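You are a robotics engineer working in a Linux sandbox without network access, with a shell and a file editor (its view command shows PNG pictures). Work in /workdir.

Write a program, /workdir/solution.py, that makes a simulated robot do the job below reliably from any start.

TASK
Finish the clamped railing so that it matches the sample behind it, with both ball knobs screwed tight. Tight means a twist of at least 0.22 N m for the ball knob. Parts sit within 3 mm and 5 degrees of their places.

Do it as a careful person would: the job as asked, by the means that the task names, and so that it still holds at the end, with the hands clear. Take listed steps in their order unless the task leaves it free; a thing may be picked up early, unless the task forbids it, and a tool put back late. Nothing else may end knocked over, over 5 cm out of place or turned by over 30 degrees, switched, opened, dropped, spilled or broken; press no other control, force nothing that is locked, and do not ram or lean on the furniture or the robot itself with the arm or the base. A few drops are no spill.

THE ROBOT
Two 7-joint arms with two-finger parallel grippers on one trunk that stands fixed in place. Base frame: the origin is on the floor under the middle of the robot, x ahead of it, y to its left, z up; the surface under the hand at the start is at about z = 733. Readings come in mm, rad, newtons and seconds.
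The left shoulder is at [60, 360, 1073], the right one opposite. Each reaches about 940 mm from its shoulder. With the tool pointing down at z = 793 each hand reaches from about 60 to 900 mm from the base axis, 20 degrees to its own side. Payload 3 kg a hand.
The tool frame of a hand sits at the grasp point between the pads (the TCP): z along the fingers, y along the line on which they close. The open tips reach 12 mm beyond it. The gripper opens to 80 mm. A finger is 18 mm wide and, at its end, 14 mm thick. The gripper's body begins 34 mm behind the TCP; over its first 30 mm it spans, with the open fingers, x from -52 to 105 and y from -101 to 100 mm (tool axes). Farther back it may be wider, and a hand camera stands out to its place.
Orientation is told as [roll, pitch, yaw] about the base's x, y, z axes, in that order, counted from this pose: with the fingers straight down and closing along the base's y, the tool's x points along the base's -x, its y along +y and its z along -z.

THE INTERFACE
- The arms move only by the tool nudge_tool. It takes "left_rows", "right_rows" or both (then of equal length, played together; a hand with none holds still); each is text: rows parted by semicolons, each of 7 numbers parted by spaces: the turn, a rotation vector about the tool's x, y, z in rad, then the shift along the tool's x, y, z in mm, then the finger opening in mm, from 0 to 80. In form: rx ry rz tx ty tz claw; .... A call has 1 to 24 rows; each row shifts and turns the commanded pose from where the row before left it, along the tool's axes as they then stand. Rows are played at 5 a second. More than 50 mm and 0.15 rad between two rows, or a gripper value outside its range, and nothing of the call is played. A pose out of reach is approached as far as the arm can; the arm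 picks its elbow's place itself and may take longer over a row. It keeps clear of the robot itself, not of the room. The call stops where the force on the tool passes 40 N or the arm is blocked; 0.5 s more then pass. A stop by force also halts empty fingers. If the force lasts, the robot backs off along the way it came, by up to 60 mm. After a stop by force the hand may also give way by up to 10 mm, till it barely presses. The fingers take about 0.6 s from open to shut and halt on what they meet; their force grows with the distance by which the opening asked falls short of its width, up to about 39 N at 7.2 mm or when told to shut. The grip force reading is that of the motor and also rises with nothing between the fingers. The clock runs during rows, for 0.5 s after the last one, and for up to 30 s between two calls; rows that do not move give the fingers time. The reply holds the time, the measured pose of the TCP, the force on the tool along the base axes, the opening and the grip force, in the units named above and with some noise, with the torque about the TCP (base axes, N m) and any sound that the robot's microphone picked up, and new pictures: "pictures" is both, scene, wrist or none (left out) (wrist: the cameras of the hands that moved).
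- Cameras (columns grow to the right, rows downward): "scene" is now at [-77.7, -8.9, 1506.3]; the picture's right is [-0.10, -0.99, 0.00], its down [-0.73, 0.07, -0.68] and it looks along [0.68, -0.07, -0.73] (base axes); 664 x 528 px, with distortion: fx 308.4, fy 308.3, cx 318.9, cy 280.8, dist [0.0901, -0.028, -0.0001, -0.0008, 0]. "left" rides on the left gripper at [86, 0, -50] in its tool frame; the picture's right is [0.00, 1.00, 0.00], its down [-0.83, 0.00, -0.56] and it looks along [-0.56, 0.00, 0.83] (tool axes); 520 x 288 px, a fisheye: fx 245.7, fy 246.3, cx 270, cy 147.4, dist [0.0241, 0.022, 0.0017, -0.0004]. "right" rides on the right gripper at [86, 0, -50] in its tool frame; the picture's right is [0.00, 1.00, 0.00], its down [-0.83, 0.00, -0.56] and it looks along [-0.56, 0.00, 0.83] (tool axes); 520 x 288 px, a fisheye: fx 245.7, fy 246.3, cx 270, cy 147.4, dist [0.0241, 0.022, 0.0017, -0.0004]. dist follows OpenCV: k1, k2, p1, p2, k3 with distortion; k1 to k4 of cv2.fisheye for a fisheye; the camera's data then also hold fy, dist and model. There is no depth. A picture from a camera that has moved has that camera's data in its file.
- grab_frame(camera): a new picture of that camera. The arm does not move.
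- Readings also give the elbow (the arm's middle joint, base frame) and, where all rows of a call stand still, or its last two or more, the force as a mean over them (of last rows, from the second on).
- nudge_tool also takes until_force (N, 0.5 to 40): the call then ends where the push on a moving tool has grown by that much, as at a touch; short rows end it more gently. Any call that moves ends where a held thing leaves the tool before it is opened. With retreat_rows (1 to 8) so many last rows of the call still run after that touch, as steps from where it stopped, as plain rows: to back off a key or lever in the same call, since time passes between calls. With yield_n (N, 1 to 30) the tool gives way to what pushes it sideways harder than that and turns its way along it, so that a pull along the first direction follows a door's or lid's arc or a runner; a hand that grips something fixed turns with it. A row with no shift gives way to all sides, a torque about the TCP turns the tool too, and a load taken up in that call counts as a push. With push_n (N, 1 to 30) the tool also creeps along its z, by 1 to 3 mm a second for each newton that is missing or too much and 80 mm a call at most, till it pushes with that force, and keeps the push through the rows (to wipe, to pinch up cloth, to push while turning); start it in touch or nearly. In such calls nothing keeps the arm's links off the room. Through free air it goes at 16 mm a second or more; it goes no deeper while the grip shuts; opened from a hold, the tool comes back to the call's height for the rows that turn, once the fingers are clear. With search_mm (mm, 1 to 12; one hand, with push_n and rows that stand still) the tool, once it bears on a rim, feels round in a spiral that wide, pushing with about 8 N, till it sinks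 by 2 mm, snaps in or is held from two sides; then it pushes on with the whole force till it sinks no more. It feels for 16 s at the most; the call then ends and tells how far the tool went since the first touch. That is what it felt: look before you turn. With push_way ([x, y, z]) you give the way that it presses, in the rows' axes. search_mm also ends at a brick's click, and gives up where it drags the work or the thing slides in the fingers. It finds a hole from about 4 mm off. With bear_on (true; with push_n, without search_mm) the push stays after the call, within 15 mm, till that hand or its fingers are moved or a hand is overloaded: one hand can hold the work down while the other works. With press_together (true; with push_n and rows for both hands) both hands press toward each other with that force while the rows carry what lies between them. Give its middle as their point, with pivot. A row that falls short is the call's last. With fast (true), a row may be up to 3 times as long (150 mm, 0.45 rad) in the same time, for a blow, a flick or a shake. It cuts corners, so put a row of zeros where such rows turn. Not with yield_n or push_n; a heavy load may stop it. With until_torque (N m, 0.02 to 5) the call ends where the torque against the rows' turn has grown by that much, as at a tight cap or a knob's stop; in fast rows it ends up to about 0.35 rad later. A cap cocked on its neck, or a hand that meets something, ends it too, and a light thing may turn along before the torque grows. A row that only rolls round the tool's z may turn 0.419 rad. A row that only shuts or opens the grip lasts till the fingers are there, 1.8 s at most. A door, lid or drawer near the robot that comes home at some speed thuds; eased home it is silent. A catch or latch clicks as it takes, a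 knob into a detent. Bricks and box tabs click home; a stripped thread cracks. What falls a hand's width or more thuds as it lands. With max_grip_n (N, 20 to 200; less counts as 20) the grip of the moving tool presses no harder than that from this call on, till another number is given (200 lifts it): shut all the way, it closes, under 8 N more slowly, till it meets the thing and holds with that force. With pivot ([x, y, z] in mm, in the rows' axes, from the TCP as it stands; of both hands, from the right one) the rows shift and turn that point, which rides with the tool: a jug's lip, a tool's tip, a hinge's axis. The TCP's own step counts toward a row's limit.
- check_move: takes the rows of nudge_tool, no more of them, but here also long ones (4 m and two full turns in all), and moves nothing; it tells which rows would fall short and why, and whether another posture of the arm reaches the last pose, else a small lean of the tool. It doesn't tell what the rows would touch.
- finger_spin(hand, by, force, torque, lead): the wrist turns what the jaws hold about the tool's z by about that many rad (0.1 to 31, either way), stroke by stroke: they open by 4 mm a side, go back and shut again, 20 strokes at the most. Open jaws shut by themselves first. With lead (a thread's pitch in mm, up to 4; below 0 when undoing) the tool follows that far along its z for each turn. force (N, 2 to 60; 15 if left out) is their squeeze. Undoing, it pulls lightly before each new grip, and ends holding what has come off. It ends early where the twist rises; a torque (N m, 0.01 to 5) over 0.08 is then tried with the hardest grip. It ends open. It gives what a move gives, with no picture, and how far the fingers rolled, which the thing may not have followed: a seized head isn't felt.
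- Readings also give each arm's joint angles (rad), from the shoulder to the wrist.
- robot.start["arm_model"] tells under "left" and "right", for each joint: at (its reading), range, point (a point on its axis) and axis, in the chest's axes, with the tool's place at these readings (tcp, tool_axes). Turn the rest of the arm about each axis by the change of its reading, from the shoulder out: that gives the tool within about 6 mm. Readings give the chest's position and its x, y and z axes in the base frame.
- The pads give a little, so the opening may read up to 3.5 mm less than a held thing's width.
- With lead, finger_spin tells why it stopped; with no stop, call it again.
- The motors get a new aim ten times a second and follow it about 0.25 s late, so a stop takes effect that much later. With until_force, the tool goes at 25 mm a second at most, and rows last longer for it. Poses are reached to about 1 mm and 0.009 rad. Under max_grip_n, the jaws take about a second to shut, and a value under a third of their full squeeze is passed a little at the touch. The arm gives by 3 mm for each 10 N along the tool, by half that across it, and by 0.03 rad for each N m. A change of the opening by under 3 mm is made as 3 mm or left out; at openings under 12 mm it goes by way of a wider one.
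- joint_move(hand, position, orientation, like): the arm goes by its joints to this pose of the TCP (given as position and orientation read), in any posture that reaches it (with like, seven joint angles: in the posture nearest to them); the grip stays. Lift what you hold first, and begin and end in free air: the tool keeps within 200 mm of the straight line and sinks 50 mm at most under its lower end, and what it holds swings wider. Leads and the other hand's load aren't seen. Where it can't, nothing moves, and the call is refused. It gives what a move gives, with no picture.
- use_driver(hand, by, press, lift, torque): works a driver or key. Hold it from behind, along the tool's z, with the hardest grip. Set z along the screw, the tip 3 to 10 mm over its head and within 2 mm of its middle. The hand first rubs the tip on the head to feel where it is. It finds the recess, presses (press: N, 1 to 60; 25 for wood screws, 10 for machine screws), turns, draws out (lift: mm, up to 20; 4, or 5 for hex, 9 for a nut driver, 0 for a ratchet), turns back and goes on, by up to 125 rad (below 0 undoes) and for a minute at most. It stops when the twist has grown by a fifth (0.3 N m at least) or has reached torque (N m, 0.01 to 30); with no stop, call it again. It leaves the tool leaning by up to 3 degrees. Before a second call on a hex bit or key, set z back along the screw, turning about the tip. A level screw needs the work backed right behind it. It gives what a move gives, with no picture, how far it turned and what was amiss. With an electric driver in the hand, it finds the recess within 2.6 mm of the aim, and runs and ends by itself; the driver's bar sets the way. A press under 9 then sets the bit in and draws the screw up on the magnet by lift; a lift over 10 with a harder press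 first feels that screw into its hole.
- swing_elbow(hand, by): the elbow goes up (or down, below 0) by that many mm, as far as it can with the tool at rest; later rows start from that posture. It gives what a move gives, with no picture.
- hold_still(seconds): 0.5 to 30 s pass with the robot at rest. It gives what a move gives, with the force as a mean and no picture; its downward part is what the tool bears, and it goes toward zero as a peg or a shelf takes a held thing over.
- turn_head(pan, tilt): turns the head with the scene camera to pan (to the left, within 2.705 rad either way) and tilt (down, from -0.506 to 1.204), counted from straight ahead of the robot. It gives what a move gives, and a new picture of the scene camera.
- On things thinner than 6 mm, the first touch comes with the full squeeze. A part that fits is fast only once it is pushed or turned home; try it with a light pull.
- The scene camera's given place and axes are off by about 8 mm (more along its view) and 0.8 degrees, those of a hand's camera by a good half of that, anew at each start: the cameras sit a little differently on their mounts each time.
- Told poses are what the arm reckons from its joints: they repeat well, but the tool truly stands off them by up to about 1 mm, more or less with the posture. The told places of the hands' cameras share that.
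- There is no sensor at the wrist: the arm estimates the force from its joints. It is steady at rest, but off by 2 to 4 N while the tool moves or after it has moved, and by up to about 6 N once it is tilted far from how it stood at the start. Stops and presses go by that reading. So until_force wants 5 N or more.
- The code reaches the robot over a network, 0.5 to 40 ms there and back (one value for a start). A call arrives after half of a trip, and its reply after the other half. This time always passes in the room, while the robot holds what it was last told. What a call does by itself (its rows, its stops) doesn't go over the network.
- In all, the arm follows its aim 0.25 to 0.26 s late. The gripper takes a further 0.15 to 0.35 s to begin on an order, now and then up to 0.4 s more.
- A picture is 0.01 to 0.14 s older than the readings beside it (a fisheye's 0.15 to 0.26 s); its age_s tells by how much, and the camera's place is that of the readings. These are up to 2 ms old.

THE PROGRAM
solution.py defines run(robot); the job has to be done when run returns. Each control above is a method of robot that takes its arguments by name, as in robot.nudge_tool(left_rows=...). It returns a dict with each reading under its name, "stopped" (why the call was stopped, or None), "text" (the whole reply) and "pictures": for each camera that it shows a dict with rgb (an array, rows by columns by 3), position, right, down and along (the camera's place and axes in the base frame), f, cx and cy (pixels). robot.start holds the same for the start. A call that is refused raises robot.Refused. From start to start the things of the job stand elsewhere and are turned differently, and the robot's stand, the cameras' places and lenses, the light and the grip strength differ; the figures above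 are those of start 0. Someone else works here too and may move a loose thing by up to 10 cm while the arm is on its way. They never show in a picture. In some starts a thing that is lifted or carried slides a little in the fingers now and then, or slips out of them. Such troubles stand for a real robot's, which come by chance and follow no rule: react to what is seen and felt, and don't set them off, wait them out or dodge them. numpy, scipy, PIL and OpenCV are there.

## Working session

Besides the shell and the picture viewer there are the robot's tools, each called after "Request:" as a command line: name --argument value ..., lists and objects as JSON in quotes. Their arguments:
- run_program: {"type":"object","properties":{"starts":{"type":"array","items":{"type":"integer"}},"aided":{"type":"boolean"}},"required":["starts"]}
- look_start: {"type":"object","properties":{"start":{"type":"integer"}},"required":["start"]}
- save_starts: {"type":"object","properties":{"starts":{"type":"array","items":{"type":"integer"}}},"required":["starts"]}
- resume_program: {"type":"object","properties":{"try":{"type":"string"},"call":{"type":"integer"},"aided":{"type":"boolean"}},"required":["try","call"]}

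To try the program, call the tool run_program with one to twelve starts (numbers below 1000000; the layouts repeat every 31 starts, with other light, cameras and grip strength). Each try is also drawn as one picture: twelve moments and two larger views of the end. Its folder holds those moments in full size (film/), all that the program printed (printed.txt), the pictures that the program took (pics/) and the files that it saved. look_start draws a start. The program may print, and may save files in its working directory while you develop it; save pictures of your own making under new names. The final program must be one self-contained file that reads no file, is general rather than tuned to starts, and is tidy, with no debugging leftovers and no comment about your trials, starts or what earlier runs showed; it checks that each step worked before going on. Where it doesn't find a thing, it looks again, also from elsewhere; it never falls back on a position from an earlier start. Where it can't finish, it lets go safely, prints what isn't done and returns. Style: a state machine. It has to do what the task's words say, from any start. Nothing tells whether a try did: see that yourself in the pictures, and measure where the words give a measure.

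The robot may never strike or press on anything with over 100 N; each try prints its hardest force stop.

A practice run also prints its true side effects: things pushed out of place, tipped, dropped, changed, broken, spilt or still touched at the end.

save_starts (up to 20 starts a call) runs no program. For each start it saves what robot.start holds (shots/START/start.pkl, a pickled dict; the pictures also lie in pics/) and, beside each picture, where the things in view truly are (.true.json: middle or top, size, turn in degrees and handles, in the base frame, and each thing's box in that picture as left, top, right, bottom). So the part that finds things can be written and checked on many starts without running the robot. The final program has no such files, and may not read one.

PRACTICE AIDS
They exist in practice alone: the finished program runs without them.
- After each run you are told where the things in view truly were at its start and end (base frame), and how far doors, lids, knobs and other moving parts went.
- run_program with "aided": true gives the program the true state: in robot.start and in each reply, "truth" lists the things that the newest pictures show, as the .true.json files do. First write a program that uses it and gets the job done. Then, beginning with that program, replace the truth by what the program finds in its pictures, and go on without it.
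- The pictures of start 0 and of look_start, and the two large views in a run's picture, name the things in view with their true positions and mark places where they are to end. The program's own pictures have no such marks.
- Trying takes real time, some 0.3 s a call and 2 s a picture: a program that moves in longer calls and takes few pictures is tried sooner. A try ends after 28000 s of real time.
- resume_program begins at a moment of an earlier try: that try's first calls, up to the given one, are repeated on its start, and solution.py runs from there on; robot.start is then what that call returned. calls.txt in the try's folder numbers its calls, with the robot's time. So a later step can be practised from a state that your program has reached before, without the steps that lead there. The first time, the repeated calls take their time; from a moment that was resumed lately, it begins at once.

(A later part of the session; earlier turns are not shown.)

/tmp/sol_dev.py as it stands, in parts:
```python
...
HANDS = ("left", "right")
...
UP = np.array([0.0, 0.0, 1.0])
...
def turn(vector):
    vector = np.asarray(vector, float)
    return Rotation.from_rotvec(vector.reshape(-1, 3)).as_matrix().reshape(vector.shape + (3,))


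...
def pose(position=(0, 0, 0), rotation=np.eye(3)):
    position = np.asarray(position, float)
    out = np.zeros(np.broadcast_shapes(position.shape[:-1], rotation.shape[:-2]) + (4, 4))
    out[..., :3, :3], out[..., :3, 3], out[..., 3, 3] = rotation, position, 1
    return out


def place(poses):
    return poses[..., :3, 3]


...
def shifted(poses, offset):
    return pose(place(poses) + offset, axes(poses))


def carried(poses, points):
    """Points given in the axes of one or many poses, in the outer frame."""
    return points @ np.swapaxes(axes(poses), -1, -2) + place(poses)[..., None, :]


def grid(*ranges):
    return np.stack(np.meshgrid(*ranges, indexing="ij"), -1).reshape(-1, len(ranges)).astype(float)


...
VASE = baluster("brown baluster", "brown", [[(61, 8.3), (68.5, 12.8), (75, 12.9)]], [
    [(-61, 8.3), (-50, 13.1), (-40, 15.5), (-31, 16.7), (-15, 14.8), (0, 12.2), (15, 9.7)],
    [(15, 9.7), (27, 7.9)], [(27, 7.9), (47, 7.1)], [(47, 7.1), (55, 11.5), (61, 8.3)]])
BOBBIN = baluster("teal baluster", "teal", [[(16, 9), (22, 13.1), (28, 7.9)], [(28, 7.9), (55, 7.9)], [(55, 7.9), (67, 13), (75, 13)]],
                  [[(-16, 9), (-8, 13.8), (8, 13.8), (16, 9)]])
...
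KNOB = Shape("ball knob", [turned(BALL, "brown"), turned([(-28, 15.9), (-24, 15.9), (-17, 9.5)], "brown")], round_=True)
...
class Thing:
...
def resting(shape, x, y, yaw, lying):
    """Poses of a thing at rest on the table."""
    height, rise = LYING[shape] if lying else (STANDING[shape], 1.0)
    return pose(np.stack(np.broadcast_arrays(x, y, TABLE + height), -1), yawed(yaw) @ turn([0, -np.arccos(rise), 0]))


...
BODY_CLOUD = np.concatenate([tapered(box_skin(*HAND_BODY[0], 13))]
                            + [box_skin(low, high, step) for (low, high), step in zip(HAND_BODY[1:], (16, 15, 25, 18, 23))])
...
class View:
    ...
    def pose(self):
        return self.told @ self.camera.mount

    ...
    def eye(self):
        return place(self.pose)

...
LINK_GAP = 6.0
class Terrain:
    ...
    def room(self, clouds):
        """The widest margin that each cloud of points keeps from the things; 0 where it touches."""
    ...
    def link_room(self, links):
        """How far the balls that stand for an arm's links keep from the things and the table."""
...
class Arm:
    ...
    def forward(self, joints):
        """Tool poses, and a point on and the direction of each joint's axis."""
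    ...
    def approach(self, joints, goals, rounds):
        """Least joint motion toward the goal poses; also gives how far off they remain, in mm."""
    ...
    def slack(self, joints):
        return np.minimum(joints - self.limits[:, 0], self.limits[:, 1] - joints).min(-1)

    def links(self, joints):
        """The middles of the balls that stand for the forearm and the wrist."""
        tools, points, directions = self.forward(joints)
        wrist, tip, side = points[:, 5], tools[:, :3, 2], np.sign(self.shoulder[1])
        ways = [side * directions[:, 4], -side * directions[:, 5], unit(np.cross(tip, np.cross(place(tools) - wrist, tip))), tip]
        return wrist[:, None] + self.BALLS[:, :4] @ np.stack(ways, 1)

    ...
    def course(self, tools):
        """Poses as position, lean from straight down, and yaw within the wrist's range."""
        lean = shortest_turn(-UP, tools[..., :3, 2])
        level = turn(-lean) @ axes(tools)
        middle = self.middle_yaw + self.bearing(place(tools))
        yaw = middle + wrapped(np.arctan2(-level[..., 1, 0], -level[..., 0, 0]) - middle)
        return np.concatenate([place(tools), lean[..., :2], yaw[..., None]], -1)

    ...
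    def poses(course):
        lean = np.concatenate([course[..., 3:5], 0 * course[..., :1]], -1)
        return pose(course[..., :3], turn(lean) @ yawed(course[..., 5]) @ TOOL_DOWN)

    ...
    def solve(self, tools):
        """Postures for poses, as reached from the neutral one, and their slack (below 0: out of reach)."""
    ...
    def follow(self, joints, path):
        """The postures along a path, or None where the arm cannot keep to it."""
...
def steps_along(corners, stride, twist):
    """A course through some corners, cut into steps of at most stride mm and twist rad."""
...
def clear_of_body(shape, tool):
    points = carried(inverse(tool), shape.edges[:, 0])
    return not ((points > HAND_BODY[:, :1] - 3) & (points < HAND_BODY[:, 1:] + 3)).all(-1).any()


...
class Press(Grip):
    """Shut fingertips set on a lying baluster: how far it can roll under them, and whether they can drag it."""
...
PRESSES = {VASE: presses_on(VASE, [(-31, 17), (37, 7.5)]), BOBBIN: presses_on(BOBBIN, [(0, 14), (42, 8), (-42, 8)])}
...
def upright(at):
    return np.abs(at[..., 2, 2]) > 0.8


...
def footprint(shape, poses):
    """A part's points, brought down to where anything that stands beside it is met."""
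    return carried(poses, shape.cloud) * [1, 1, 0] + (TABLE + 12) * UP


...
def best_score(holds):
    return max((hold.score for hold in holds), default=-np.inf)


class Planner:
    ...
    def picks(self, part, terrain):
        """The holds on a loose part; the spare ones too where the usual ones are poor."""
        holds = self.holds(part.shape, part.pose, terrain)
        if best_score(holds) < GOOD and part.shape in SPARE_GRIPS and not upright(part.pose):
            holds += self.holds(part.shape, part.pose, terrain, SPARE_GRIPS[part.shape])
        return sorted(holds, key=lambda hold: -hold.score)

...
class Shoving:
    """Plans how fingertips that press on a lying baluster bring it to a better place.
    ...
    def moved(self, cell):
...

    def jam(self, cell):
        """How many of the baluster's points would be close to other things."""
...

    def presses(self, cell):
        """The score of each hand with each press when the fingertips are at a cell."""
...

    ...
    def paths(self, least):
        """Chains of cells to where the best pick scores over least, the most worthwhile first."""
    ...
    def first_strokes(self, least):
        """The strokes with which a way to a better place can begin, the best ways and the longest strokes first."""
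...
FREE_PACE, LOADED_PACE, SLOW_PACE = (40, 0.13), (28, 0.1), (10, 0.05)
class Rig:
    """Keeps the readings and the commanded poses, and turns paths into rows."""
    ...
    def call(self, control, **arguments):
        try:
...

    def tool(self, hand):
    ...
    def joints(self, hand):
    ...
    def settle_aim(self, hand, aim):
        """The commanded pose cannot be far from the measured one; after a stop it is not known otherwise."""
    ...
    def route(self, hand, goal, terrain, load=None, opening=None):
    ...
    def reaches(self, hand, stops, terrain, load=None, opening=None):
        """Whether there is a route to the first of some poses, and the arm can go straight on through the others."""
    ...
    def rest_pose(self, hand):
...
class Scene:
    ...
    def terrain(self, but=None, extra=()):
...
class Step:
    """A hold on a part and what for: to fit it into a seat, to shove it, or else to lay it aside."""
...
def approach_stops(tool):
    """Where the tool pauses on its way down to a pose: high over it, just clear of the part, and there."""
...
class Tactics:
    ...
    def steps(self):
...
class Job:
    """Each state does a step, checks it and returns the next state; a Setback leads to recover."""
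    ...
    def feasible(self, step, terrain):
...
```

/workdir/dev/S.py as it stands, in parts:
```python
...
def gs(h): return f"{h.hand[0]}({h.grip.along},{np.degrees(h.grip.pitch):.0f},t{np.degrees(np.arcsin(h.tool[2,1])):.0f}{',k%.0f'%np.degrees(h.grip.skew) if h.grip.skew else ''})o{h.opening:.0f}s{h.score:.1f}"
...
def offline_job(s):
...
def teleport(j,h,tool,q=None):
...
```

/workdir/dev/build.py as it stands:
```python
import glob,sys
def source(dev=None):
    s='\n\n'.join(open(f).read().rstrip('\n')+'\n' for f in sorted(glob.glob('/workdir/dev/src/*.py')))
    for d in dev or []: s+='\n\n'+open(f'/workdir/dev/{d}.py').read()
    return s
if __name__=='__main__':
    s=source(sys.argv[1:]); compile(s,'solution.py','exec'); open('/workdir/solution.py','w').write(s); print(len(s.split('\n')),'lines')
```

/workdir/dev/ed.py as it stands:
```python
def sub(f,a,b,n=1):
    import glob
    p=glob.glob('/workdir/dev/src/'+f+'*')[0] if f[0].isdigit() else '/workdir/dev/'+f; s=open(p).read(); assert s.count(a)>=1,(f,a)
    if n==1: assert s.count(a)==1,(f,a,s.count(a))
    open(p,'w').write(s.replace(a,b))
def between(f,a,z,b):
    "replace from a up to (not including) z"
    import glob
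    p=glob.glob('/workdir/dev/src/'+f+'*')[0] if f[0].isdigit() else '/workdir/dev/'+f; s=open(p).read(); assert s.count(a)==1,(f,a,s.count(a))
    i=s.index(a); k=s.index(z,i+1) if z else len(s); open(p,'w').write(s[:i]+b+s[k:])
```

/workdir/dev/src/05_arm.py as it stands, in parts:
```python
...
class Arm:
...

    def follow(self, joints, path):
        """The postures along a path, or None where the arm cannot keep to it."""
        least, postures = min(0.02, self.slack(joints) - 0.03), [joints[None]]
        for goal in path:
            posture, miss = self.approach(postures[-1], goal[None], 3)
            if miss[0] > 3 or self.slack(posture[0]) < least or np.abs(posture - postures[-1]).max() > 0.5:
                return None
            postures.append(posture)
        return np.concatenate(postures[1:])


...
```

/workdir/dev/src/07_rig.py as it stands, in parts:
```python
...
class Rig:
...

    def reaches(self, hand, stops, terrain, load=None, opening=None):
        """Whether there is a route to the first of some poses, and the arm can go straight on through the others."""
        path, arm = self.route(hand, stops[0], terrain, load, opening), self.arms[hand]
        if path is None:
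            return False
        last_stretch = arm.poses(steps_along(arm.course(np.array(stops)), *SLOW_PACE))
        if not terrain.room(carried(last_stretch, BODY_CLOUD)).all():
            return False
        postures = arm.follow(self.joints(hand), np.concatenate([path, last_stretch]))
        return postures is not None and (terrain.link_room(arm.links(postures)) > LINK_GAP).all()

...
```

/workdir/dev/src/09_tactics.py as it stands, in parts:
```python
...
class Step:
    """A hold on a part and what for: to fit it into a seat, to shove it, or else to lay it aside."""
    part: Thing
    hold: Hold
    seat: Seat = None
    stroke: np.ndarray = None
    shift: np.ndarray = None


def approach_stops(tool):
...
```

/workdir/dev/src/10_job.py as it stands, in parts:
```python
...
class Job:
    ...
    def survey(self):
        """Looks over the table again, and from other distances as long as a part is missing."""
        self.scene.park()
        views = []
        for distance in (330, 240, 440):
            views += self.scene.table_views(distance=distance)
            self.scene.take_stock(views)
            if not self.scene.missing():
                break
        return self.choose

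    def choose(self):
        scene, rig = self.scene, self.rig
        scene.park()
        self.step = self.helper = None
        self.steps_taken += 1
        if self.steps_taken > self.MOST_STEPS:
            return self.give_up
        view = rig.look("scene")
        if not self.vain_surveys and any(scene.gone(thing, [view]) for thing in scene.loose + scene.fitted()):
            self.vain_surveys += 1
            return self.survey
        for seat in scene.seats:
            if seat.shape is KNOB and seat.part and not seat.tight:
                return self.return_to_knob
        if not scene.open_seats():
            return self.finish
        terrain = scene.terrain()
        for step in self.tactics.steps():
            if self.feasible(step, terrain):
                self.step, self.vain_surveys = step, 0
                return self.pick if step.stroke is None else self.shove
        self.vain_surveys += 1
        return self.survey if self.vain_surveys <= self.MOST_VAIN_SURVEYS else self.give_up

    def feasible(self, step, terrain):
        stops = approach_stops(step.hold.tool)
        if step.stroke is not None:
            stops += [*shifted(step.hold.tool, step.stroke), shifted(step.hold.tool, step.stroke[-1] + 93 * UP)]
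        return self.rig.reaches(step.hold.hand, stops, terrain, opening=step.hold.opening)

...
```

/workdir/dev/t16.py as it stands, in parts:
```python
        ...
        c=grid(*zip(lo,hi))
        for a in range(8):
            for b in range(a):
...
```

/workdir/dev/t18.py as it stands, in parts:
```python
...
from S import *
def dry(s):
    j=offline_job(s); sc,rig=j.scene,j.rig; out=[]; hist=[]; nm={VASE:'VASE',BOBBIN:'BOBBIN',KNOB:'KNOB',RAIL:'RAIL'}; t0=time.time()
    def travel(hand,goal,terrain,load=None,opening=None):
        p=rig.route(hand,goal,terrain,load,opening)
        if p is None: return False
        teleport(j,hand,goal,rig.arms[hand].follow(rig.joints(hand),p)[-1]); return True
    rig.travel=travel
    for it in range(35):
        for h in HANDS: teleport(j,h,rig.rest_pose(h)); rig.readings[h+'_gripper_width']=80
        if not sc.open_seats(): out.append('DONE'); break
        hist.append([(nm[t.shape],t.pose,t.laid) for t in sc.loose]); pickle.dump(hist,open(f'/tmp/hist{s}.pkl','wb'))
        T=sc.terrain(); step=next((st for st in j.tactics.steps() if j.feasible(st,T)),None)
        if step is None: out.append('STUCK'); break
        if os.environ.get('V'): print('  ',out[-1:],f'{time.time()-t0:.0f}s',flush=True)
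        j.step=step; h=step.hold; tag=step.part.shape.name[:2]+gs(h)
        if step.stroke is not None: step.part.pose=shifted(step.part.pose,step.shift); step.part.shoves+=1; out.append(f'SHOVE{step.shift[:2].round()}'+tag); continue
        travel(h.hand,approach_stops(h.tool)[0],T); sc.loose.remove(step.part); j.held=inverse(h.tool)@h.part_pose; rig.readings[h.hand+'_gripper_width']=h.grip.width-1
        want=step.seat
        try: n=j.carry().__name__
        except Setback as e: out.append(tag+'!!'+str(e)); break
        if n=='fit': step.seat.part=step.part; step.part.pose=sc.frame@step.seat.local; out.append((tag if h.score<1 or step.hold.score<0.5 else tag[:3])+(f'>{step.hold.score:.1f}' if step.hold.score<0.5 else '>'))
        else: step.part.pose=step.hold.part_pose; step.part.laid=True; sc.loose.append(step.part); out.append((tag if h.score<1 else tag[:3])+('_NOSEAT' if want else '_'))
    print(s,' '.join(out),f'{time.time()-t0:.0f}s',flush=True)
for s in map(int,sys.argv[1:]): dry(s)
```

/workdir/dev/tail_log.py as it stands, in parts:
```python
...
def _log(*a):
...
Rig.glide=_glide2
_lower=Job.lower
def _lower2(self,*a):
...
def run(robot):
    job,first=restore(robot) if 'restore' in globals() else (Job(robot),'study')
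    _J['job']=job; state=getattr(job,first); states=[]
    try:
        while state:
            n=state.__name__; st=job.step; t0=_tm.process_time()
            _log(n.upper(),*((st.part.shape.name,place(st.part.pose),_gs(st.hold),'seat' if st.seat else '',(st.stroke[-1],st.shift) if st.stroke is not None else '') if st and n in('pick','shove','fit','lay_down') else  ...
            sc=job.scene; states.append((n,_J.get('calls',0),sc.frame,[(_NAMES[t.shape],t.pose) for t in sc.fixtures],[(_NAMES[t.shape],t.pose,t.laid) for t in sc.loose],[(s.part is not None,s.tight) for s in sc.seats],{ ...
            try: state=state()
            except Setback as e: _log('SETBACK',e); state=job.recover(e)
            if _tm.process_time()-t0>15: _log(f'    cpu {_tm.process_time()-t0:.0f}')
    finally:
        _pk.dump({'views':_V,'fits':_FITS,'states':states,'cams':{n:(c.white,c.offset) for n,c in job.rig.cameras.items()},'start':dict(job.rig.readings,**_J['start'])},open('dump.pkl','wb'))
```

```bash
cd /workdir/dev; export OMP_NUM_THREADS=1 OPENBLAS_NUM_THREADS=1; cat > t48.py <<'EOF'
from S import *
s=27; j=offline_job(s); sc,rig=j.scene,j.rig
for h in HANDS: teleport(j,h,rig.rest_pose(h)); rig.readings[h+'_gripper_width']=80
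for k in (3,4,5,6):
    hist=pickle.load(open(f'/tmp/hist{s}.pkl','rb'))[k]
    sc.loose=[Thing(getattr(sol_dev,n),p,l) for n,p,l in hist]
    part=max((p for p in sc.loose if p.shape is VASE),key=lambda p:p.pose[0,3]); T=sc.terrain(); Tp=sc.terrain(part)
    Sh=Shoving(j.planner,part,Tp); p=next(Sh.paths(-np.inf)); print(k,place(part.pose),p.tolist())
    for n,(hold,stroke,shift) in enumerate(Sh.first_strokes(-np.inf)):
        stops=approach_stops(hold.tool)+[*shifted(hold.tool,stroke),shifted(hold.tool,stroke[-1]+93*UP)]
        arm=rig.arms[hold.hand]; path=rig.route(hold.hand,stops[0],T,None,0)
        ls=arm.poses(steps_along(arm.course(np.array(stops)),*SLOW_PACE)); rm=T.room(carried(ls,BODY_CLOUD))
        q=None if path is None else arm.follow(rig.joints(hold.hand),np.concatenate([path,ls]))
        print('  ',gs(hold),'yaw',np.degrees(arm.course(hold.tool)[3:]).round(),shift,'route',path is not None,'room',rm.min(),rm.argmin(),len(rm),'follow',q is not None and T.link_room(arm.links(q)).min().round())
        if n>2: break
EOF
timeout 500 python3 t48.py
```

```text
3 [805.68  90.68 748.37] [[0, 0], [0, -1], [0, -2], [-1, -2], [-2, -2], [-3, -2]]
   l(37,-14,t2)o0s1.5 yaw [ -3. -13. -22.] [5.94 0.87 0.  ] route True room 7.0 9 22 follow 9.0
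   l(37,-14,t2)o0s1.1 yaw [  0. -14.  -7.] [5.94 0.87 0.  ] route True room 4.0 10 22 follow 16.0
   l(37,-14,t2)o0s1.0 yaw [  4. -14.   8.] [5.94 0.87 0.  ] route True room 4.0 10 22 follow 26.0
   l(37,-14,t2)o0s0.2 yaw [  8. -13.  23.] [5.94 0.87 0.  ] route True room 4.0 9 22 follow 37.0
4 [811.61  91.55 748.37] [[0, 0], [0, -1], [-1, -1], [-2, -1], [-3, -1]]
   l(37,-14,t2)o0s0.3 yaw [  4. -14.   8.] [ 0.71 36.49  0.  ] route True room 4.0 9 28 follow -5.0
   l(37,-14,t2)o0s0.6 yaw [  4. -14.   8.] [ 2.45 24.62  0.  ] route True room 4.0 9 26 follow 5.0
   l(37,-14,t2)o0s0.3 yaw [  0. -14.  -7.] [ 2.45 24.62  0.  ] route True room 4.0 9 26 follow -3.0
   l(37,-14,t2)o0s1.0 yaw [ -3. -13. -22.] [ 4.19 12.74  0.  ] route True room 7.0 9 24 follow -1.0
5 [815.81 104.29 748.37] [[0, 0], [-1, 0], [-2, 0]]
   l(37,-14,t2)o0s0.1 yaw [  4. -14.   8.] [-3.49 23.75  0.  ] route True room 2.5 13 24 follow -4.0
   l(37,-14,t2)o0s1.0 yaw [  4. -14.   8.] [-1.74 11.87  0.  ] route True room 4.0 9 22 follow 6.0
   l(37,-14,t2)o0s0.6 yaw [  0. -14.  -7.] [-1.74 11.87  0.  ] route True room 4.0 9 22 follow -2.0
   l(37,-14,t2)o0s0.6 yaw [  4. -14.   8.] [ 4.19 12.74  0.  ] route True room 4.0 7 24 follow 4.0
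6 [821.74 105.16 748.37] [[0, 0], [0, 1], [-1, 1], [-2, 1]]
   l(37,-14,t2)o0s0.5 yaw [  0. -14.  -7.] [-7.68 11.    0.  ] route True room 4.0 9 24 follow -1.0
   l(37,-14,t2)o0s0.6 yaw [  4. -14.   8.] [-5.94 -0.87  0.  ] route True room 4.0 9 22 follow 15.0
   l(37,-14,t2)o0s0.5 yaw [  0. -14.  -7.] [-5.94 -0.87  0.  ] route True room 4.0 9 22 follow 6.0
   l(37,-14,t2)o0s0.0 yaw [ -3. -13. -22.] [-5.94 -0.87  0.  ] route True room 4.0 7 22 follow -1.0
```

```bash
cd /workdir/dev; export OMP_NUM_THREADS=1 OPENBLAS_NUM_THREADS=1; python3 - <<'EOF'
s=open('t48.py').read()
s=s.replace("for k in (3,4,5,6)","for k in (5,)").replace("        if n>2: break","""        lr=T.link_room(arm.links(q)); print('     ',lr[len(path)-4:].round()); i=lr.argmin(); L=arm.links(q[i:i+1])[0]
        per=[T.link_room(np.where(np.arange(13)[:,None]==b,L,2000)[None])[0] for b in range(13)]; b=np.argmin(per); print('     ball',b,L[b],'q',q[i],'solve',arm.solve(hold.tool[None])[0][0])
        if n>2: break""")
open('t48.py','w').write(s)
EOF
timeout 500 python3 t48.py
```

```text
5 [815.81 104.29 748.37] [[0, 0], [-1, 0], [-2, 0]]
   l(37,-14,t2)o0s0.1 yaw [  4. -14.   8.] [-3.49 23.75  0.  ] route True room 2.5 13 24 follow -4.0
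      [123.  91.  60.  52.  52.  52.  47.  41.  36.  31.  27.  24.  20.  15.  11.   6.   1.  -4.  -0.   3.   7.  12.  18.  24.  31.  39.  46.  54.]
     ball 8 [706.6  131.87 956.19] q [ 0.15  1.23  0.37  0.99 -0.67  0.83  0.81] solve [ 0.43  1.26 -0.08  0.88 -0.12  0.81  0.63]
   l(37,-14,t2)o0s1.0 yaw [  4. -14.   8.] [-1.74 11.87  0.  ] route True room 4.0 9 22 follow 6.0
      [123.  91.  60.  52.  52.  52.  47.  41.  36.  31.  27.  24.  20.  15.  11.   6.   9.  12.  15.  20.  25.  31.  37.  44.  52.  54.]
     ball 8 [708.11 119.69 956.11] q [ 0.18  1.27  0.37  0.92 -0.66  0.85  0.81] solve [ 0.43  1.26 -0.08  0.88 -0.12  0.81  0.63]
   l(37,-14,t2)o0s0.6 yaw [  0. -14.  -7.] [-1.74 11.87  0.  ] route True room 4.0 9 22 follow -2.0
      [121.  92.  61.  52.  52.  45.  39.  33.  27.  22.  18.  15.  11.   6.   2.  -2.   1.   5.   8.  12.  17.  23.  30.  37.  45.  53.]
     ball 8 [706.47 128.58 952.48] q [ 0.16  1.25  0.36  0.97 -0.59  0.79  0.51] solve [ 0.41  1.24 -0.05  0.93 -0.08  0.75  0.33]
   l(37,-14,t2)o0s0.6 yaw [  4. -14.   8.] [ 4.19 12.74  0.  ] route True room 4.0 7 24 follow 4.0
      [125.  94.  63.  55.  55.  54.  48.  42.  36.  31.  28.  24.  20.  16.  15.  15.  10.   4.   7.  10.  13.  18.  23.  29.  35.  42.  45.  45.]
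     ball 8 [715.27 118.63 955.5 ] q [ 0.19  1.32  0.37  0.82 -0.65  0.89  0.77] solve [ 0.43  1.25 -0.08  0.91 -0.12  0.8   0.63]
```

```bash
cd /workdir/dev; export OMP_NUM_THREADS=1 OPENBLAS_NUM_THREADS=1; cat > t49.py <<'EOF'
from S import *
s=int(sys.argv[1]); j=offline_job(s); sc,rig=j.scene,j.rig
for h in HANDS: teleport(j,h,rig.rest_pose(h)); rig.readings[h+'_gripper_width']=80
part=max([t for t in sc.loose if t.shape is VASE],key=lambda t:t.pose[0,3]+(t.pose[1,3]<0)*100*(s==1)); sc.loose=[t for t in sc.loose if t is part or t.shape is BOBBIN]; T=sc.terrain(part)
down=pose(rotation=turn([0,-np.pi/2,0])); pr=[]
for end in (1,-1):
  for yaw,pitch in grid(np.arange(24)*np.pi/12,np.arange(-3,4)/4):
    tip=pose([-8,0,end*105],turn([yaw,0,0])@turn([0,pitch,0]))@down
    tool=tip@pose([9*np.sign(np.round(tip[0,0],3)),0,-12])
    if clear_of_body(VASE,tool): pr.append(Press(tool,0,0,pitch,end*105))
print(len(pr))
PRESSES[VASE]=pr
S_=Shoving(j.planner,part,T); print(place(part.pose),S_.ways); e=np.array([p.along>0 for p in pr])
f=lambda p:(str(int(np.clip(p*2+4,0,9))) if p>-9 else 'x')
for r in range(int(sys.argv[2]),int(sys.argv[3])):
    line=''
    for d in range(int(sys.argv[4]),int(sys.argv[5]),2):
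        if S_.jam((d,r))>S_.jam((0,0)): line+=' .    '; continue
        hs=j.planner.picks(Thing(VASE,S_.moved((d,r))),T); k=best_score(hs)
        P=S_.presses((d,r)); line+=f(P[:,e].max())+f(P[:,~e].max())+('/'+f(k)+('+' if any(j.feasible(Step(part,h),T) for h in hs[:4]) else '-')+' ' if k>-9 else '    ')
    print(f'{r:3d}',line)
EOF
(timeout 550 python3 t49.py 25 -8 7 -26 14 > /tmp/o3 &) ; timeout 550 python3 t49.py 27 -6 7 -18 20; sleep 10; cat /tmp/o3
```

```text
292
[810.2   18.57 748.37] [[  1.74 -11.87   0.  ]
 [ -5.94  -0.87   0.  ]]
 -6  .     .    xx/6+ x7/6+ x8/5+ x7    xx    xx    xx     .     .     .     .     .     .     .     .     .     .    
 -5  .     .    xx/6+ x7/5+ x7/5+ x7    xx    xx    xx    xx     .     .     .     .     .     .     .     .     .    
 -4  .     .    xx/6+ x7/5+ x7/5+ x7    xx    xx    xx    xx    xx    xx     .     .     .     .     .     .     .    
 -3  .     .    xx/6+ x8/5+ x7/3+ x7    xx    xx    xx    xx    xx    xx    xx    xx     .     .     .     .     .    
 -2  .     .    xx/6+ x8/5+ x7    x7    xx    xx    xx    xx    xx    xx    xx    xx    xx    xx     .    xx     .    
 -1  .     .    xx/5+ x8/5+ x7    x7    xx    xx    xx    xx    xx    xx    xx    xx    xx    xx    xx    xx    xx    
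  0  .     .     .     .    x7    x4    xx    xx    xx    xx    xx    x5    x6    x6    x4    xx    xx    xx    xx    
  1  .     .     .     .     .    xx    xx    xx    xx    xx    xx    x6    x6    x7    x7    x6    x5    xx    xx    
  2  .     .     .     .     .     .     .    xx    xx    xx    x5    x7    x6    x7    x7    x7    x7    x6    xx    
  3  .     .     .     .     .     .     .     .     .    xx    x4    x7    x6    x6    x7    x7    x7    x6    xx    
  4  .     .     .     .     .     .     .     .     .     .    xx    xx    x6    x6    x6    x6    x7    x6    xx    
  5  .     .     .     .     .     .     .     .     .     .     .     .    x6    x6    x7    x6    x7    x6    xx    
  6  .     .     .     .     .     .     .     .     .     .     .     .     .     .    x6    x6    x6    x6     .    
292
[855.2  -21.93 748.61] [[ -2.66 -11.7    0.  ]
 [ -5.85   1.33   0.  ]]
 -8  .     .     .     .     .     .     .     .     .     .     .     .     .     .     .     .    xx    xx    xx    xx    
 -7  .     .     .     .     .     .     .     .     .     .     .     .     .     .     .    xx    xx    xx    xx    xx    
 -6  .     .     .     .     .     .     .     .     .     .     .     .     .     .    xx    xx    xx    xx    xx    xx    
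 -5  .     .     .     .     .     .     .     .     .     .     .     .     .    xx    xx    xx    xx    xx/2+ xx    xx    
 -4  .     .     .     .     .     .     .     .     .     .     .     .    xx    xx    4x    xx    xx/1+ xx    xx    xx    
 -3  .     .     .     .     .     .     .     .     .     .     .    xx    xx    4x    5x    4x    xx    xx    xx     .    
 -2  .     .     .     .     .     .     .     .     .     .    xx    xx    3x    5x    7x    xx    xx    xx     .     .    
 -1  .     .     .     .     .     .     .     .     .    xx    xx    xx    6x    7x    6x    xx    xx     .     .     .    
  0  .     .     .     .     .     .     .     .    xx    xx    xx    5x    5x    6x    xx    xx     .     .     .     .    
  1 x7/5+ x7/4+ x7/4+ x7/4+ x7/4+  .     .    x6    xx    xx    xx    5x    5x    xx    xx     .     .     .     .     .    
  2 x7/5+ x7/4+ x8/4+ x8/5+ x8/4+ x8/4+ x8    x7    xx    x5    3x    5x    xx    xx     .     .     .     .     .     .    
  3 x7/6+ x8/5+ x8/5+ x8/5+ x8/5+  .     .    x7    x5    x6    4x/0+ xx     .     .     .     .     .     .     .     .    
  4 x8/6+  .     .     .     .     .     .     .    xx    x6    xx/0+  .     .     .     .     .     .     .     .     .    
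  5  .     .     .     .     .     .     .     .    xx/2+ x6     .     .     .     .     .     .     .     .     .     .    
  6  .     .     .     .     .     .     .     .     .     .     .     .     .     .     .     .     .     .     .     .    
```

```bash
cd /workdir/dev; cat > /tmp/e4.py <<'EOF'
import sys; sys.path.insert(0,'/workdir/dev')
from ed import *
sub('05','''    def follow(self, joints, path):''','''    def with_elbow_up(self, joints):
        """The posture for the same tool pose in which the elbow stands highest."""
        tool = self.forward(joints[None])[0]
        for swing in np.repeat([0.15, 0.04], 8):
            trials, _ = self.approach(joints + np.outer([-swing, 0, swing], np.eye(7)[2]), tool, 4)
            joints = trials[np.argmax(self.forward(trials)[1][:, 3, 2] - 1000 * (self.slack(trials) < 0.02))]
        return joints

    def follow(self, joints, path):''')
between('07','    def reaches(self','    def travel','''    def reaches(self, hand, stops, terrain, load=None, opening=None, elbow_up=False):
        """Whether there is a route to the first of some poses, and the arm can go straight on through the others."""
        path, arm = self.route(hand, stops[0], terrain, load, opening), self.arms[hand]
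        last_stretch = arm.poses(steps_along(arm.course(np.array(stops)), *SLOW_PACE))
        if path is None or not terrain.room(carried(last_stretch, BODY_CLOUD)).all():
            return False
        joints = arm.follow(self.joints(hand), path)[-1]
        postures = arm.follow(arm.with_elbow_up(joints) if elbow_up else joints, last_stretch)
        return postures is not None and (terrain.link_room(arm.links(postures)) > LINK_GAP).all()

    def raise_elbow(self, hand):
        self.call("swing_elbow", hand=hand, by=300)
        self.settle_aim(hand, self.aims[hand])

''')
sub('09','''    shift: np.ndarray = None
''','''    shift: np.ndarray = None
    elbow_up: bool = False
''')
sub('10','''        for step in self.tactics.steps():
            if self.feasible(step, terrain):
''','''        for step in self.tactics.steps():
            if self.feasible(step, terrain) or self.feasible(step := replace(step, elbow_up=True), terrain):
''')
sub('10','terrain, opening=step.hold.opening)','terrain, opening=step.hold.opening, elbow_up=step.elbow_up)')
sub('10','''        views = []
        for options in''','''        if self.step.elbow_up:
            rig.raise_elbow(hand)
        views = []
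        for options in''')
sub('t18.py',"step=next((st for st in j.tactics.steps() if j.feasible(st,T)),None)","step=next((x for st in j.tactics.steps() for x in (st,replace(st,elbow_up=True)) if j.feasible(x,T)),None)")
sub('t18.py',"tag=step.part.shape.name[:2]+gs(h)","tag=step.part.shape.name[:2]+gs(h); out+=['^']*step.elbow_up")
sub('t18.py',"travel(h.hand,approach_stops(h.tool)[0],T); ","travel(h.hand,approach_stops(h.tool)[0],T); step.elbow_up and teleport(j,h.hand,rig.aims[h.hand],rig.arms[h.hand].with_elbow_up(rig.joints(h.hand))); ")
sub('tail_log.py',"'seat' if st.seat else '',","'seat' if st.seat else '','ELBOW' if st.elbow_up else '',")
sub('tail_log.py',"_lower=Job.lower","""_re=Rig.raise_elbow
def _re2(self,hand):
    q=self.joints(hand); p=place(self.tool(hand)); _re(self,hand); _log('    elbow',np.round(q,2).tolist(),'->',np.round(self.joints(hand),2).tolist(),'pred',np.round(self.arms[hand].with_elbow_up(q),2).tolist(),place(self.tool(hand))-p)
Rig.raise_elbow=_re2
_lower=Job.lower""")
EOF
python3 /tmp/e4.py; export OMP_NUM_THREADS=1 OPENBLAS_NUM_THREADS=1; (timeout 570 python3 t18.py 25 8 >/tmp/o2 2>&1 &); timeout 570 python3 t18.py 27; cat /tmp/o2
```

```text
27 brl(-71,0,t0)o34s0.9_ ^ SHOVE[-1. 48.]brl(-31,-14,t2)o0s0.2 SHOVE[ 4. 13.]brl(37,-14,t2)o0s1.4 ^ SHOVE[-1. 48.]brl(37,-14,t2)o0s0.3 brl(-71,-45,t12)o31s-0.2_ brl> brr> brr_ brl> ter> ter> tor> bar> bar_ bal> DONE 127s
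25 tor_ SHOVE[ 6. -1.]brr(37,29,t-2)o0s1.4 SHOVE[  1. -25.]brr(37,29,t-2)o0s1.9 SHOVE[  3. -13.]brr(37,29,t-2)o0s1.6 SHOVE[  3. -13.]brr(37,29,t-2)o0s1.1 SHOVE[ -5. -48.]brr(37,29,t-2)o0s1.3 brr(36,0,t-12)o21s-0.7_ brr> brl_ brr> brr_ brl> ter> ter> tor> bar> bar_ bal> DONE 116s
```

```bash
cd /workdir/dev; export OMP_NUM_THREADS=1 OPENBLAS_NUM_THREADS=1; python3 - <<'EOF'
s=open('t18.py').read()
s=s.replace("    def travel(","""    rng=np.random.default_rng(seed); sc.loose=[]
    for seat in sc.seats: seat.part=Thing(seat.shape,sc.frame@seat.local)
    sc.seats[-1-seed%2].part=None
    while True:
        x,y=place(sc.frame)[:2]+rng.uniform([-330,-430],[150,430]); p=resting(KNOB,x,y,rng.uniform(0,6.28),True)
        if sc.terrain().room(footprint(KNOB,p))>0: break
    sc.loose=[Thing(KNOB,p)]; out.append(f'{(place(p)-place(sc.frame))[:2].round()} yaw {np.degrees(np.arctan2(p[1,2],p[0,2])):.0f}')
    def travel(""").replace("def dry(s)","def dry(s,seed)").replace("range(35)","range(8)").replace("for s in map(int,sys.argv[1:]): dry(s)","for k in range(int(sys.argv[1]),int(sys.argv[2])): dry(k%31,k)")
s=s.replace("if h.score<1 else tag[:3])+('_NOSEAT' if want else '_'))","if 1 else 0)+('_NOSEAT' if want else '_')+('U' if upright(step.part.pose) else 'L'))")
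open('t50.py','w').write(s)
EOF
cat /tmp/o2; (timeout 570 python3 t50.py 0 20 >/tmp/o3 2>&1 &); timeout 570 python3 t50.py 20 40; cat /tmp/o3
```

```text
25 tor_ SHOVE[ 6. -1.]brr(37,29,t-2)o0s1.4 SHOVE[  1. -25.]brr(37,29,t-2)o0s1.9 SHOVE[  3. -13.]brr(37,29,t-2)o0s1.6 SHOVE[  3. -13.]brr(37,29,t-2)o0s1.1 SHOVE[ -5. -48.]brr(37,29,t-2)o0s1.3 brr(36,0,t-12)o21s-0.7_ brr> brl_ brr> brr_ brl> ter> ter> tor> bar> bar_ bal> DONE 116s
20 [-196.  -33.] yaw -136 bal(0,65,t0)o63s2.3_U bal> DONE 5s
21 [-287.  112.] yaw 173 bal(0,35,t-0)o63s2.5_U bar> DONE 4s
22 [-154. -259.] yaw -148 bar(0,35,t6)o63s2.1_U bar> DONE 3s
23 [-275.  132.] yaw 127 bar(0,65,t0)o63s2.4_U bar> DONE 3s
24 [-171.  -82.] yaw 27 bar(0,35,t6)o63s1.9_U bar> DONE 3s
25 [-253. -430.] yaw -102 bar(0,35,t-0)o63s2.3_U bar> DONE 3s
26 [ -94. -228.] yaw -156 bar(0,35,t-0)o63s2.4_U bal> DONE 3s
27 [-175.  371.] yaw 104 bal(0,35,t-0)o63s2.3_U bar> DONE 3s
28 [-315. -387.] yaw -61 bar(0,65,t0)o63s2.4_U bal> DONE 3s
29 [-306.    5.] yaw 7 bar(0,65,t0)o63s2.5_U bar> DONE 3s
30 [-217.  -61.] yaw -147 bal(0,65,t0)o63s2.3_U bal> DONE 49s
0 [ 104. -372.] yaw 62 bar(0,10,t-5)o63s1.1_L bar(0,35,t-0)o63s2.4_U bar> DONE 7s
1 [-253.   62.] yaw -44 bal(0,65,t0)o63s2.5_U bal> DONE 4s
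2 [-117.   59.] yaw 147 bal(0,35,t-0)o63s2.7_U bar> DONE 3s
3 [-328.  320.] yaw -93 bar(0,35,t-0)o63s2.5_U bal> DONE 4s
4 [-168.  -36.] yaw 156 bal(0,35,t-0)o63s2.5_U bar> DONE 4s
5 [-243.  -88.] yaw 142 bal(0,35,t-0)o63s2.6_U bal> DONE 3s
6 [ 141. -375.] yaw -114 bar(0,35,t-0)o63s2.4_U bar> DONE 3s
7 [ -97. -215.] yaw 79 bal(0,-15,t0)o63s1.2_L bal(0,35,t-0)o63s2.6_U bal> DONE 8s
8 [-89.  34.] yaw -131 bar(0,35,t-18)o44s-0.5_U bar> DONE 3s
0 [-322.  269.] yaw 148 bar(0,65,t0)o63s2.3_U bal> DONE 35s
1 [-84. 387.] yaw -128 bal(0,35,t12)o47s1.1_U bar> DONE 3s
2 [-204. -173.] yaw 113 bal(0,35,t-0)o63s2.6_U bal> DONE 3s
3 [-289. -226.] yaw 108 bal(0,35,t-0)o63s2.6_U bar> DONE 3s
4 [123.  10.] yaw 171 STUCK 4s
5 [ 56. 265.] yaw 5 STUCK 4s
6 [ -72. -135.] yaw -47 bal(0,-15,t-5)o47s0.1_L bar(0,65,t0)o63s2.4_U bal> DONE 7s
7 [-222. -172.] yaw 134 bal(0,35,t-0)o63s2.6_U bar> DONE 4s
8 [-173.  419.] yaw -65 bal(0,65,t0)o53s2.0_U bar> DONE 3s
9 [  88. -183.] yaw 37 STUCK 4s
10 [ 129. -251.] yaw 118 bar(0,-15,t0)o63s1.1_L bal(0,35,t-0)o63s2.6_U bal> DONE 8s
11 [-268.   -1.] yaw 36 bar(0,65,t0)o63s2.5_U bar> DONE 3s
12 [-210.  384.] yaw -112 bar(0,35,t-0)o63s2.6_U bal> DONE 3s
13 [-205. -364.] yaw 161 bar(0,35,t18)o44s0.3_U bar> DONE 4s
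14 [  69. -120.] yaw 73 STUCK 5s
15 [-308.   62.] yaw -127 bal(0,65,t0)o63s2.4_U bar> DONE 3s
16 [-58. -60.] yaw -146 bar(0,30,t-8)o53s0.6_L bar(0,35,t-0)o63s2.6_U bal> DONE 8s
17 [-153. -245.] yaw -41 bar(0,65,t6)o53s1.9_U bar> DONE 3s
18 [-138.  187.] yaw -79 bar(0,35,t-6)o53s1.7_U bal> DONE 4s
19 [-128.  366.] yaw -81 bar(0,35,t-0)o47s1.4_U bar> DONE 3s
```

```bash
cd /workdir/dev; export OMP_NUM_THREADS=1 OPENBLAS_NUM_THREADS=1; cat /tmp/o2 | cut -c1-300; ps aux | grep t18 | head -3; (timeout 3000 python3 t18.py 0 2 3 4 5 6 7 9 10 11 12 13 14 15 16 17 18 19 20 21 22 23 24 26 28 29 30 >/tmp/o1 2>&1 &); grep -n "SURVEY\|SETBACK\|PICK ball\|LAY_DOWN ball" ../runs/021_start2/log.txt | cut -c1-150 | head -50; cat t34.py
```

```text
25 tor_ SHOVE[ 6. -1.]brr(37,29,t-2)o0s1.4 SHOVE[  1. -25.]brr(37,29,t-2)o0s1.9 SHOVE[  3. -13.]brr(37,29,t-2)o0s1.6 SHOVE[  3. -13.]brr(37,29,t-2)o0s1.1 SHOVE[ -5. -48.]brr(37,29,t-2)o0s1.3 brr(36,0,t-12)o21s-0.7_ brr> brl_ brr> brr_ brl> ter> ter> tor> bar> bar_ bal> DONE 116s
8 brr_ brr_ brl_ brl(-71,-15,t-1,k-32)o52s-0.2_ brr> brr> brr> ter> ter> tor> bar> bar> DONE 33s
agent     8071  0.0  0.0   4320  2656 ?        S    04:02   0:00 grep t18
110:[445s c217] PICK ball knob [ 581.  -359.   760.6] r(0,90,t0)o63s2.8 seat 
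116:[465s c228] SETBACK the right hand did not get there: stopped in row 13 (right hand): the held thing left the tool; the commanded pose is now the 
118:[474s c232] SURVEY
121:[585s c282] PICK ball knob [ 620.1 -459.2  760.4] r(0,90,t-0)o63s2.8 seat 
127:[614s c293] SETBACK the right hand did not get there: stopped in row 5 (right hand): the held thing left the tool; the commanded pose is now the m
129:[622s c297] SURVEY
132:[735s c347] PICK ball knob [ 620.8 -451.9  752.6] r(0,60,t0)o63s2.5  
136:[764s c356] SETBACK the ball knob did not come up: stopped in row 6 (right hand): the held thing left the tool; the commanded pose is now the meas
138:[773s c360] SURVEY
141:[890s c411] PICK ball knob [ 535.9 -432.7  750.8] r(0,90,t0)o63s2.8 seat 
211:[931s c426] SETBACK the ball knob lies too far askew in the fingers
247:[941s c430] SETBACK there is no place for the ball knob
284:[963s c438] SURVEY
287:[1078s c489] PICK ball knob [ 665.3 -288.5  752.6] r(0,10,t0)o63s1.3  
292:[1117s c500] LAY_DOWN ball knob [ 664.5 -288.2  847.2] r(0,10,t0)o63s2.4  
298:[1130s c509] PICK ball knob [ 620.2 -380.8  752.4] r(0,45,t0)o63s2.6  
303:[1156s c520] LAY_DOWN ball knob [ 621.4 -380.7  847.3] r(0,45,t-0)o62s2.5  
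309:[1169s c529] PICK ball knob [ 620.  -379.9  752.4] r(0,45,t0)o63s2.6  
314:[1195s c540] LAY_DOWN ball knob [ 620.4 -379.3  848. ] r(0,45,t0)o62s2.5  
319:[1208s c548] PICK ball knob [ 620.  -379.9  752.3] r(0,45,t0)o63s2.6  
324:[1234s c559] LAY_DOWN ball knob [ 620.  -379.3  847. ] r(0,45,t-0)o62s2.5  
330:[1247s c568] PICK ball knob [ 619.9 -380.5  752.4] r(0,45,t0)o63s2.6  
335:[1273s c579] LAY_DOWN ball knob [ 619.9 -380.4  847.9] r(0,45,t0)o62s2.5  
340:[1288s c589] PICK ball knob [ 620.2 -380.2  752.4] r(0,45,t0)o63s2.6  
345:[1314s c600] LAY_DOWN ball knob [ 620.1 -380.2  847.8] r(0,45,t-0)o62s2.5  
351:[1327s c609] PICK ball knob [ 620.3 -379.6  752.3] r(0,45,t0)o63s2.6  
356:[1352s c620] LAY_DOWN ball knob [ 620.3 -380.2  847.6] r(0,45,t0)o62s2.5  
362:[1365s c629] PICK ball knob [ 620.1 -382.1  752.4] r(0,45,t0)o63s2.6  
367:[1391s c640] LAY_DOWN ball knob [ 620.6 -382.3  847.4] r(0,45,t-0)o62s2.5  
372:[1405s c649] PICK ball knob [ 619.5 -380.1  752.4] r(0,45,t0)o63s2.6  
377:[1430s c660] LAY_DOWN ball knob [ 619.7 -380.5  847.4] r(0,45,t0)o62s2.5  
383:[1444s c669] PICK ball knob [ 620.4 -380.4  752.4] r(0,45,t0)o63s2.6  
388:[1469s c680] LAY_DOWN ball knob [ 620.6 -380.7  847. ] r(0,45,t0)o62s2.5  
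394:[1482s c689] PICK ball knob [ 621.  -380.2  752.4] r(0,45,t0)o63s2.6  
399:[1506s c700] LAY_DOWN ball knob [ 620.9 -379.8  847.1] r(0,45,t-0)o62s2.5  
405:[1520s c709] PICK ball knob [ 620.7 -379.4  752.3] r(0,45,t0)o63s2.6  
409:[1538s c717] SETBACK the ball knob did not come up: stopped in row 5 (right hand): the held thing left the tool; the commanded pose is now the mea
411:[1547s c721] SURVEY
414:[1665s c772] PICK ball knob [ 637.8 -383.2  753. ] r(0,75,t-0)o63s2.7  
451:[1698s c783] LAY_DOWN ball knob [ 636.9 -381.8  847.5] r(0,75,t0)o62s2.5  
487:[1708s c789] SETBACK the ball knob did not stay where it was laid
489:[1716s c793] SURVEY
492:[1832s c844] PICK ball knob [ 657.4 -389.3  753.1] r(0,45,t0)o63s2.1  
497:[1867s c855] LAY_DOWN ball knob [ 658.2 -388.6  846.8] r(0,45,t0)o62s2.5  
502:[1880s c864] PICK ball knob [ 620.5 -419.7  752.3] r(0,60,t12)o47s0.1  
507:[1904s c875] LAY_DOWN ball knob [ 621.3 -424.4  847.3] r(0,60,t0)o63s2.4  
524:[1917s c884] PICK ball knob [ 707.9 -499.6  760.8] r(0,90,t0)o63s2.8 seat 
544:[2144s c914] SURVEY
547:[2254s c962] SURVEY
550:[2372s c1011] SURVEY
from S import *
D=Dump('019_start28')
for k,s in enumerate(D.d['states']):
    if s[1]>395: print(k,s[0],s[1],[(n,place(p).round(1),p[:3,2].round(2)) for n,p,l in s[4]])
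n=len(D.d['views']); print(n)
k=[k for k,s in enumerate(D.d['states']) if s[0]=='choose'][-1]; j=D.job(k)
if j.scene.loose:
    p=j.scene.loose[0]; T=j.scene.terrain(p); H=j.planner.picks(p,T); print([gs(h) for h in H]); print(j.tactics.next_fits(p))
    V=[D.view(i) for i in range(n-8,n)]
    sheet([overlay(v,[(KNOB,p.pose)],j.scene.things(p),sc=6,crop=20) for v in V if v.project(place(p.pose))[1]])
```

```bash
cd /workdir/runs; for r in 018* 019* 020* 021*; do n=$(grep -c "\] PICK" $r/log.txt); awk -v r=$r -v n=$n '/\] PICK/{p=$4" "$5; k++} /left the tool|has left the fingers/&&/SETBACK/{s=s" | "k":"p" "$1} END{print r,n,s}' $r/log.txt; done
```

```text
018_start0 11  | 1:brown baluster [119s
019_start0 10 
019_start12 14 
019_start13 12 
019_start16 13 
019_start19 10 
019_start20 10 
019_start24 12  | 5:brown baluster [423s | 6:brown baluster [489s
019_start26 20  | 3:brown baluster [214s | 5:brown baluster [390s | 7:brown baluster [627s | 12:teal baluster [904s
019_start28 14  | 7:brown baluster [441s | 14:ball knob [984s | 14:ball knob [986s
019_start3 10 
019_start4 11 
019_start5 18  | 3:brown baluster [233s | 8:teal baluster [568s | 11:teal baluster [985s | 13:top rail [1121s | 13:top rail [1123s
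021_start1 10 
021_start10 12 
021_start11 11 
021_start14 12  | 6:teal baluster [384s
021_start15 14  | 9:top rail [514s | 10:top rail [574s | 11:top rail [634s
021_start2 27  | 8:ball knob [465s | 9:ball knob [614s | 10:ball knob [764s | 23:ball knob [1538s
021_start25 8 
021_start27 12 
021_start6 18  | 8:teal baluster [455s | 12:ball knob [664s | 16:ball knob [1131s
021_start7 11 
021_start8 10 
021_start9 9 grep: 020_start27/log.txt: No such file or directory
awk: fatal: cannot open file `020_start27/log.txt' for reading: No such file or directory
```

```bash
cd /workdir/runs; ls 021_start2; tail -5 021_start2/printed.txt | cut -c1-300; sed -n 108,140p 021_start2/log.txt | cut -c1-220
```

```text
calls.txt
dump.pkl
film
film.png
log.txt
pics
printed.txt
solution.py
Setback: the ball knob lies too far askew in the fingers.
Setback: there is no place for the ball knob.
Setback: the ball knob did not come up: stopped in row 5 (right hand): the held thing left the tool; the commanded pose is now the measured one.
Setback: the ball knob did not stay where it was laid.
Not done: a ball knob is not in its place.
[436s c214]       fit#62 confirm RAIL [73, 74] sup 0.90 n 180 err 0.7 moved [ 0.4  0.4 -0.6] 1.3
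[436s c214] CHOOSE
[445s c217] PICK ball knob [ 581.  -359.   760.6] r(0,90,t0)o63s2.8 seat 
[448s c219]       fit#63 refit KNOB [76] sup 1.00 n 53 err 0.7 moved [ 0.1 -0.7 -0. ] 0.7
[452s c221]       fit#64 refit KNOB [76, 77] sup 0.99 n 106 err 0.4 moved [-0.2  0.2  0.2] 0.4
[462s c227]       fit#65 fitted KNOB [78] sup 1.00 n 21 err 1.0 moved [ 0.4 -0.1  1.2] 1.5
[462s c227] CARRY
[465s c228]     nudge_tool right {} -> stopped in row 13 (right hand): the held thing left the tool; the commanded pose is now the measured one [ 774.3 -280.5  996.5] F [ 1.  -0.9 -1.3] w 6.6   
[465s c228] SETBACK the right hand did not get there: stopped in row 13 (right hand): the held thing left the tool; the commanded pose is now the measured one
[465s c228] BACK_OFF
[474s c232] SURVEY
[585s c281]     cpu 29
[585s c281] CHOOSE
[585s c282] PICK ball knob [ 620.1 -459.2  760.4] r(0,90,t-0)o63s2.8 seat 
[598s c284]       fit#66 refit KNOB [101] sup 1.00 n 53 err 0.7 moved [0.7 0.1 0. ] 0.8
[602s c286]       fit#67 refit KNOB [101, 102] sup 0.99 n 106 err 0.4 moved [-0.4 -0.2  0.3] 0.6
[612s c292]       fit#68 fitted KNOB [103] sup 1.00 n 22 err 1.0 moved [-1.3  0.3 -0.4] 1.4
[612s c292] CARRY
[614s c293]     nudge_tool right {} -> stopped in row 5 (right hand): the held thing left the tool; the commanded pose is now the measured one [ 645.7 -382.4  922.7] F [-0.4 -1.2 -1.4] w 0.0   
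[614s c293] SETBACK the right hand did not get there: stopped in row 5 (right hand): the held thing left the tool; the commanded pose is now the measured one
[614s c293] BACK_OFF
[622s c297] SURVEY
[735s c346]     cpu 33
[735s c346] CHOOSE
[735s c347] PICK ball knob [ 620.8 -451.9  752.6] r(0,60,t0)o63s2.5  
[751s c349]       fit#69 refit KNOB [126] sup 0.92 n 61 err 0.7 moved [ 0.2 -0.7 -0.2] 0.9
[755s c351]       fit#70 refit KNOB [126, 127] sup 0.87 n 104 err 0.5 moved [-0.3  0.1 -0.6] 0.8
[764s c356]     nudge_tool right {} -> stopped in row 6 (right hand): the held thing left the tool; the commanded pose is now the measured one [ 620.  -453.9  833.1] F [-0.5  2.  -1.5] w 6.5   
[764s c356] SETBACK the ball knob did not come up: stopped in row 6 (right hand): the held thing left the tool; the commanded pose is now the measured one
[764s c356] BACK_OFF
[773s c360] SURVEY
[890s c410]     cpu 35
[890s c410] CHOOSE
```

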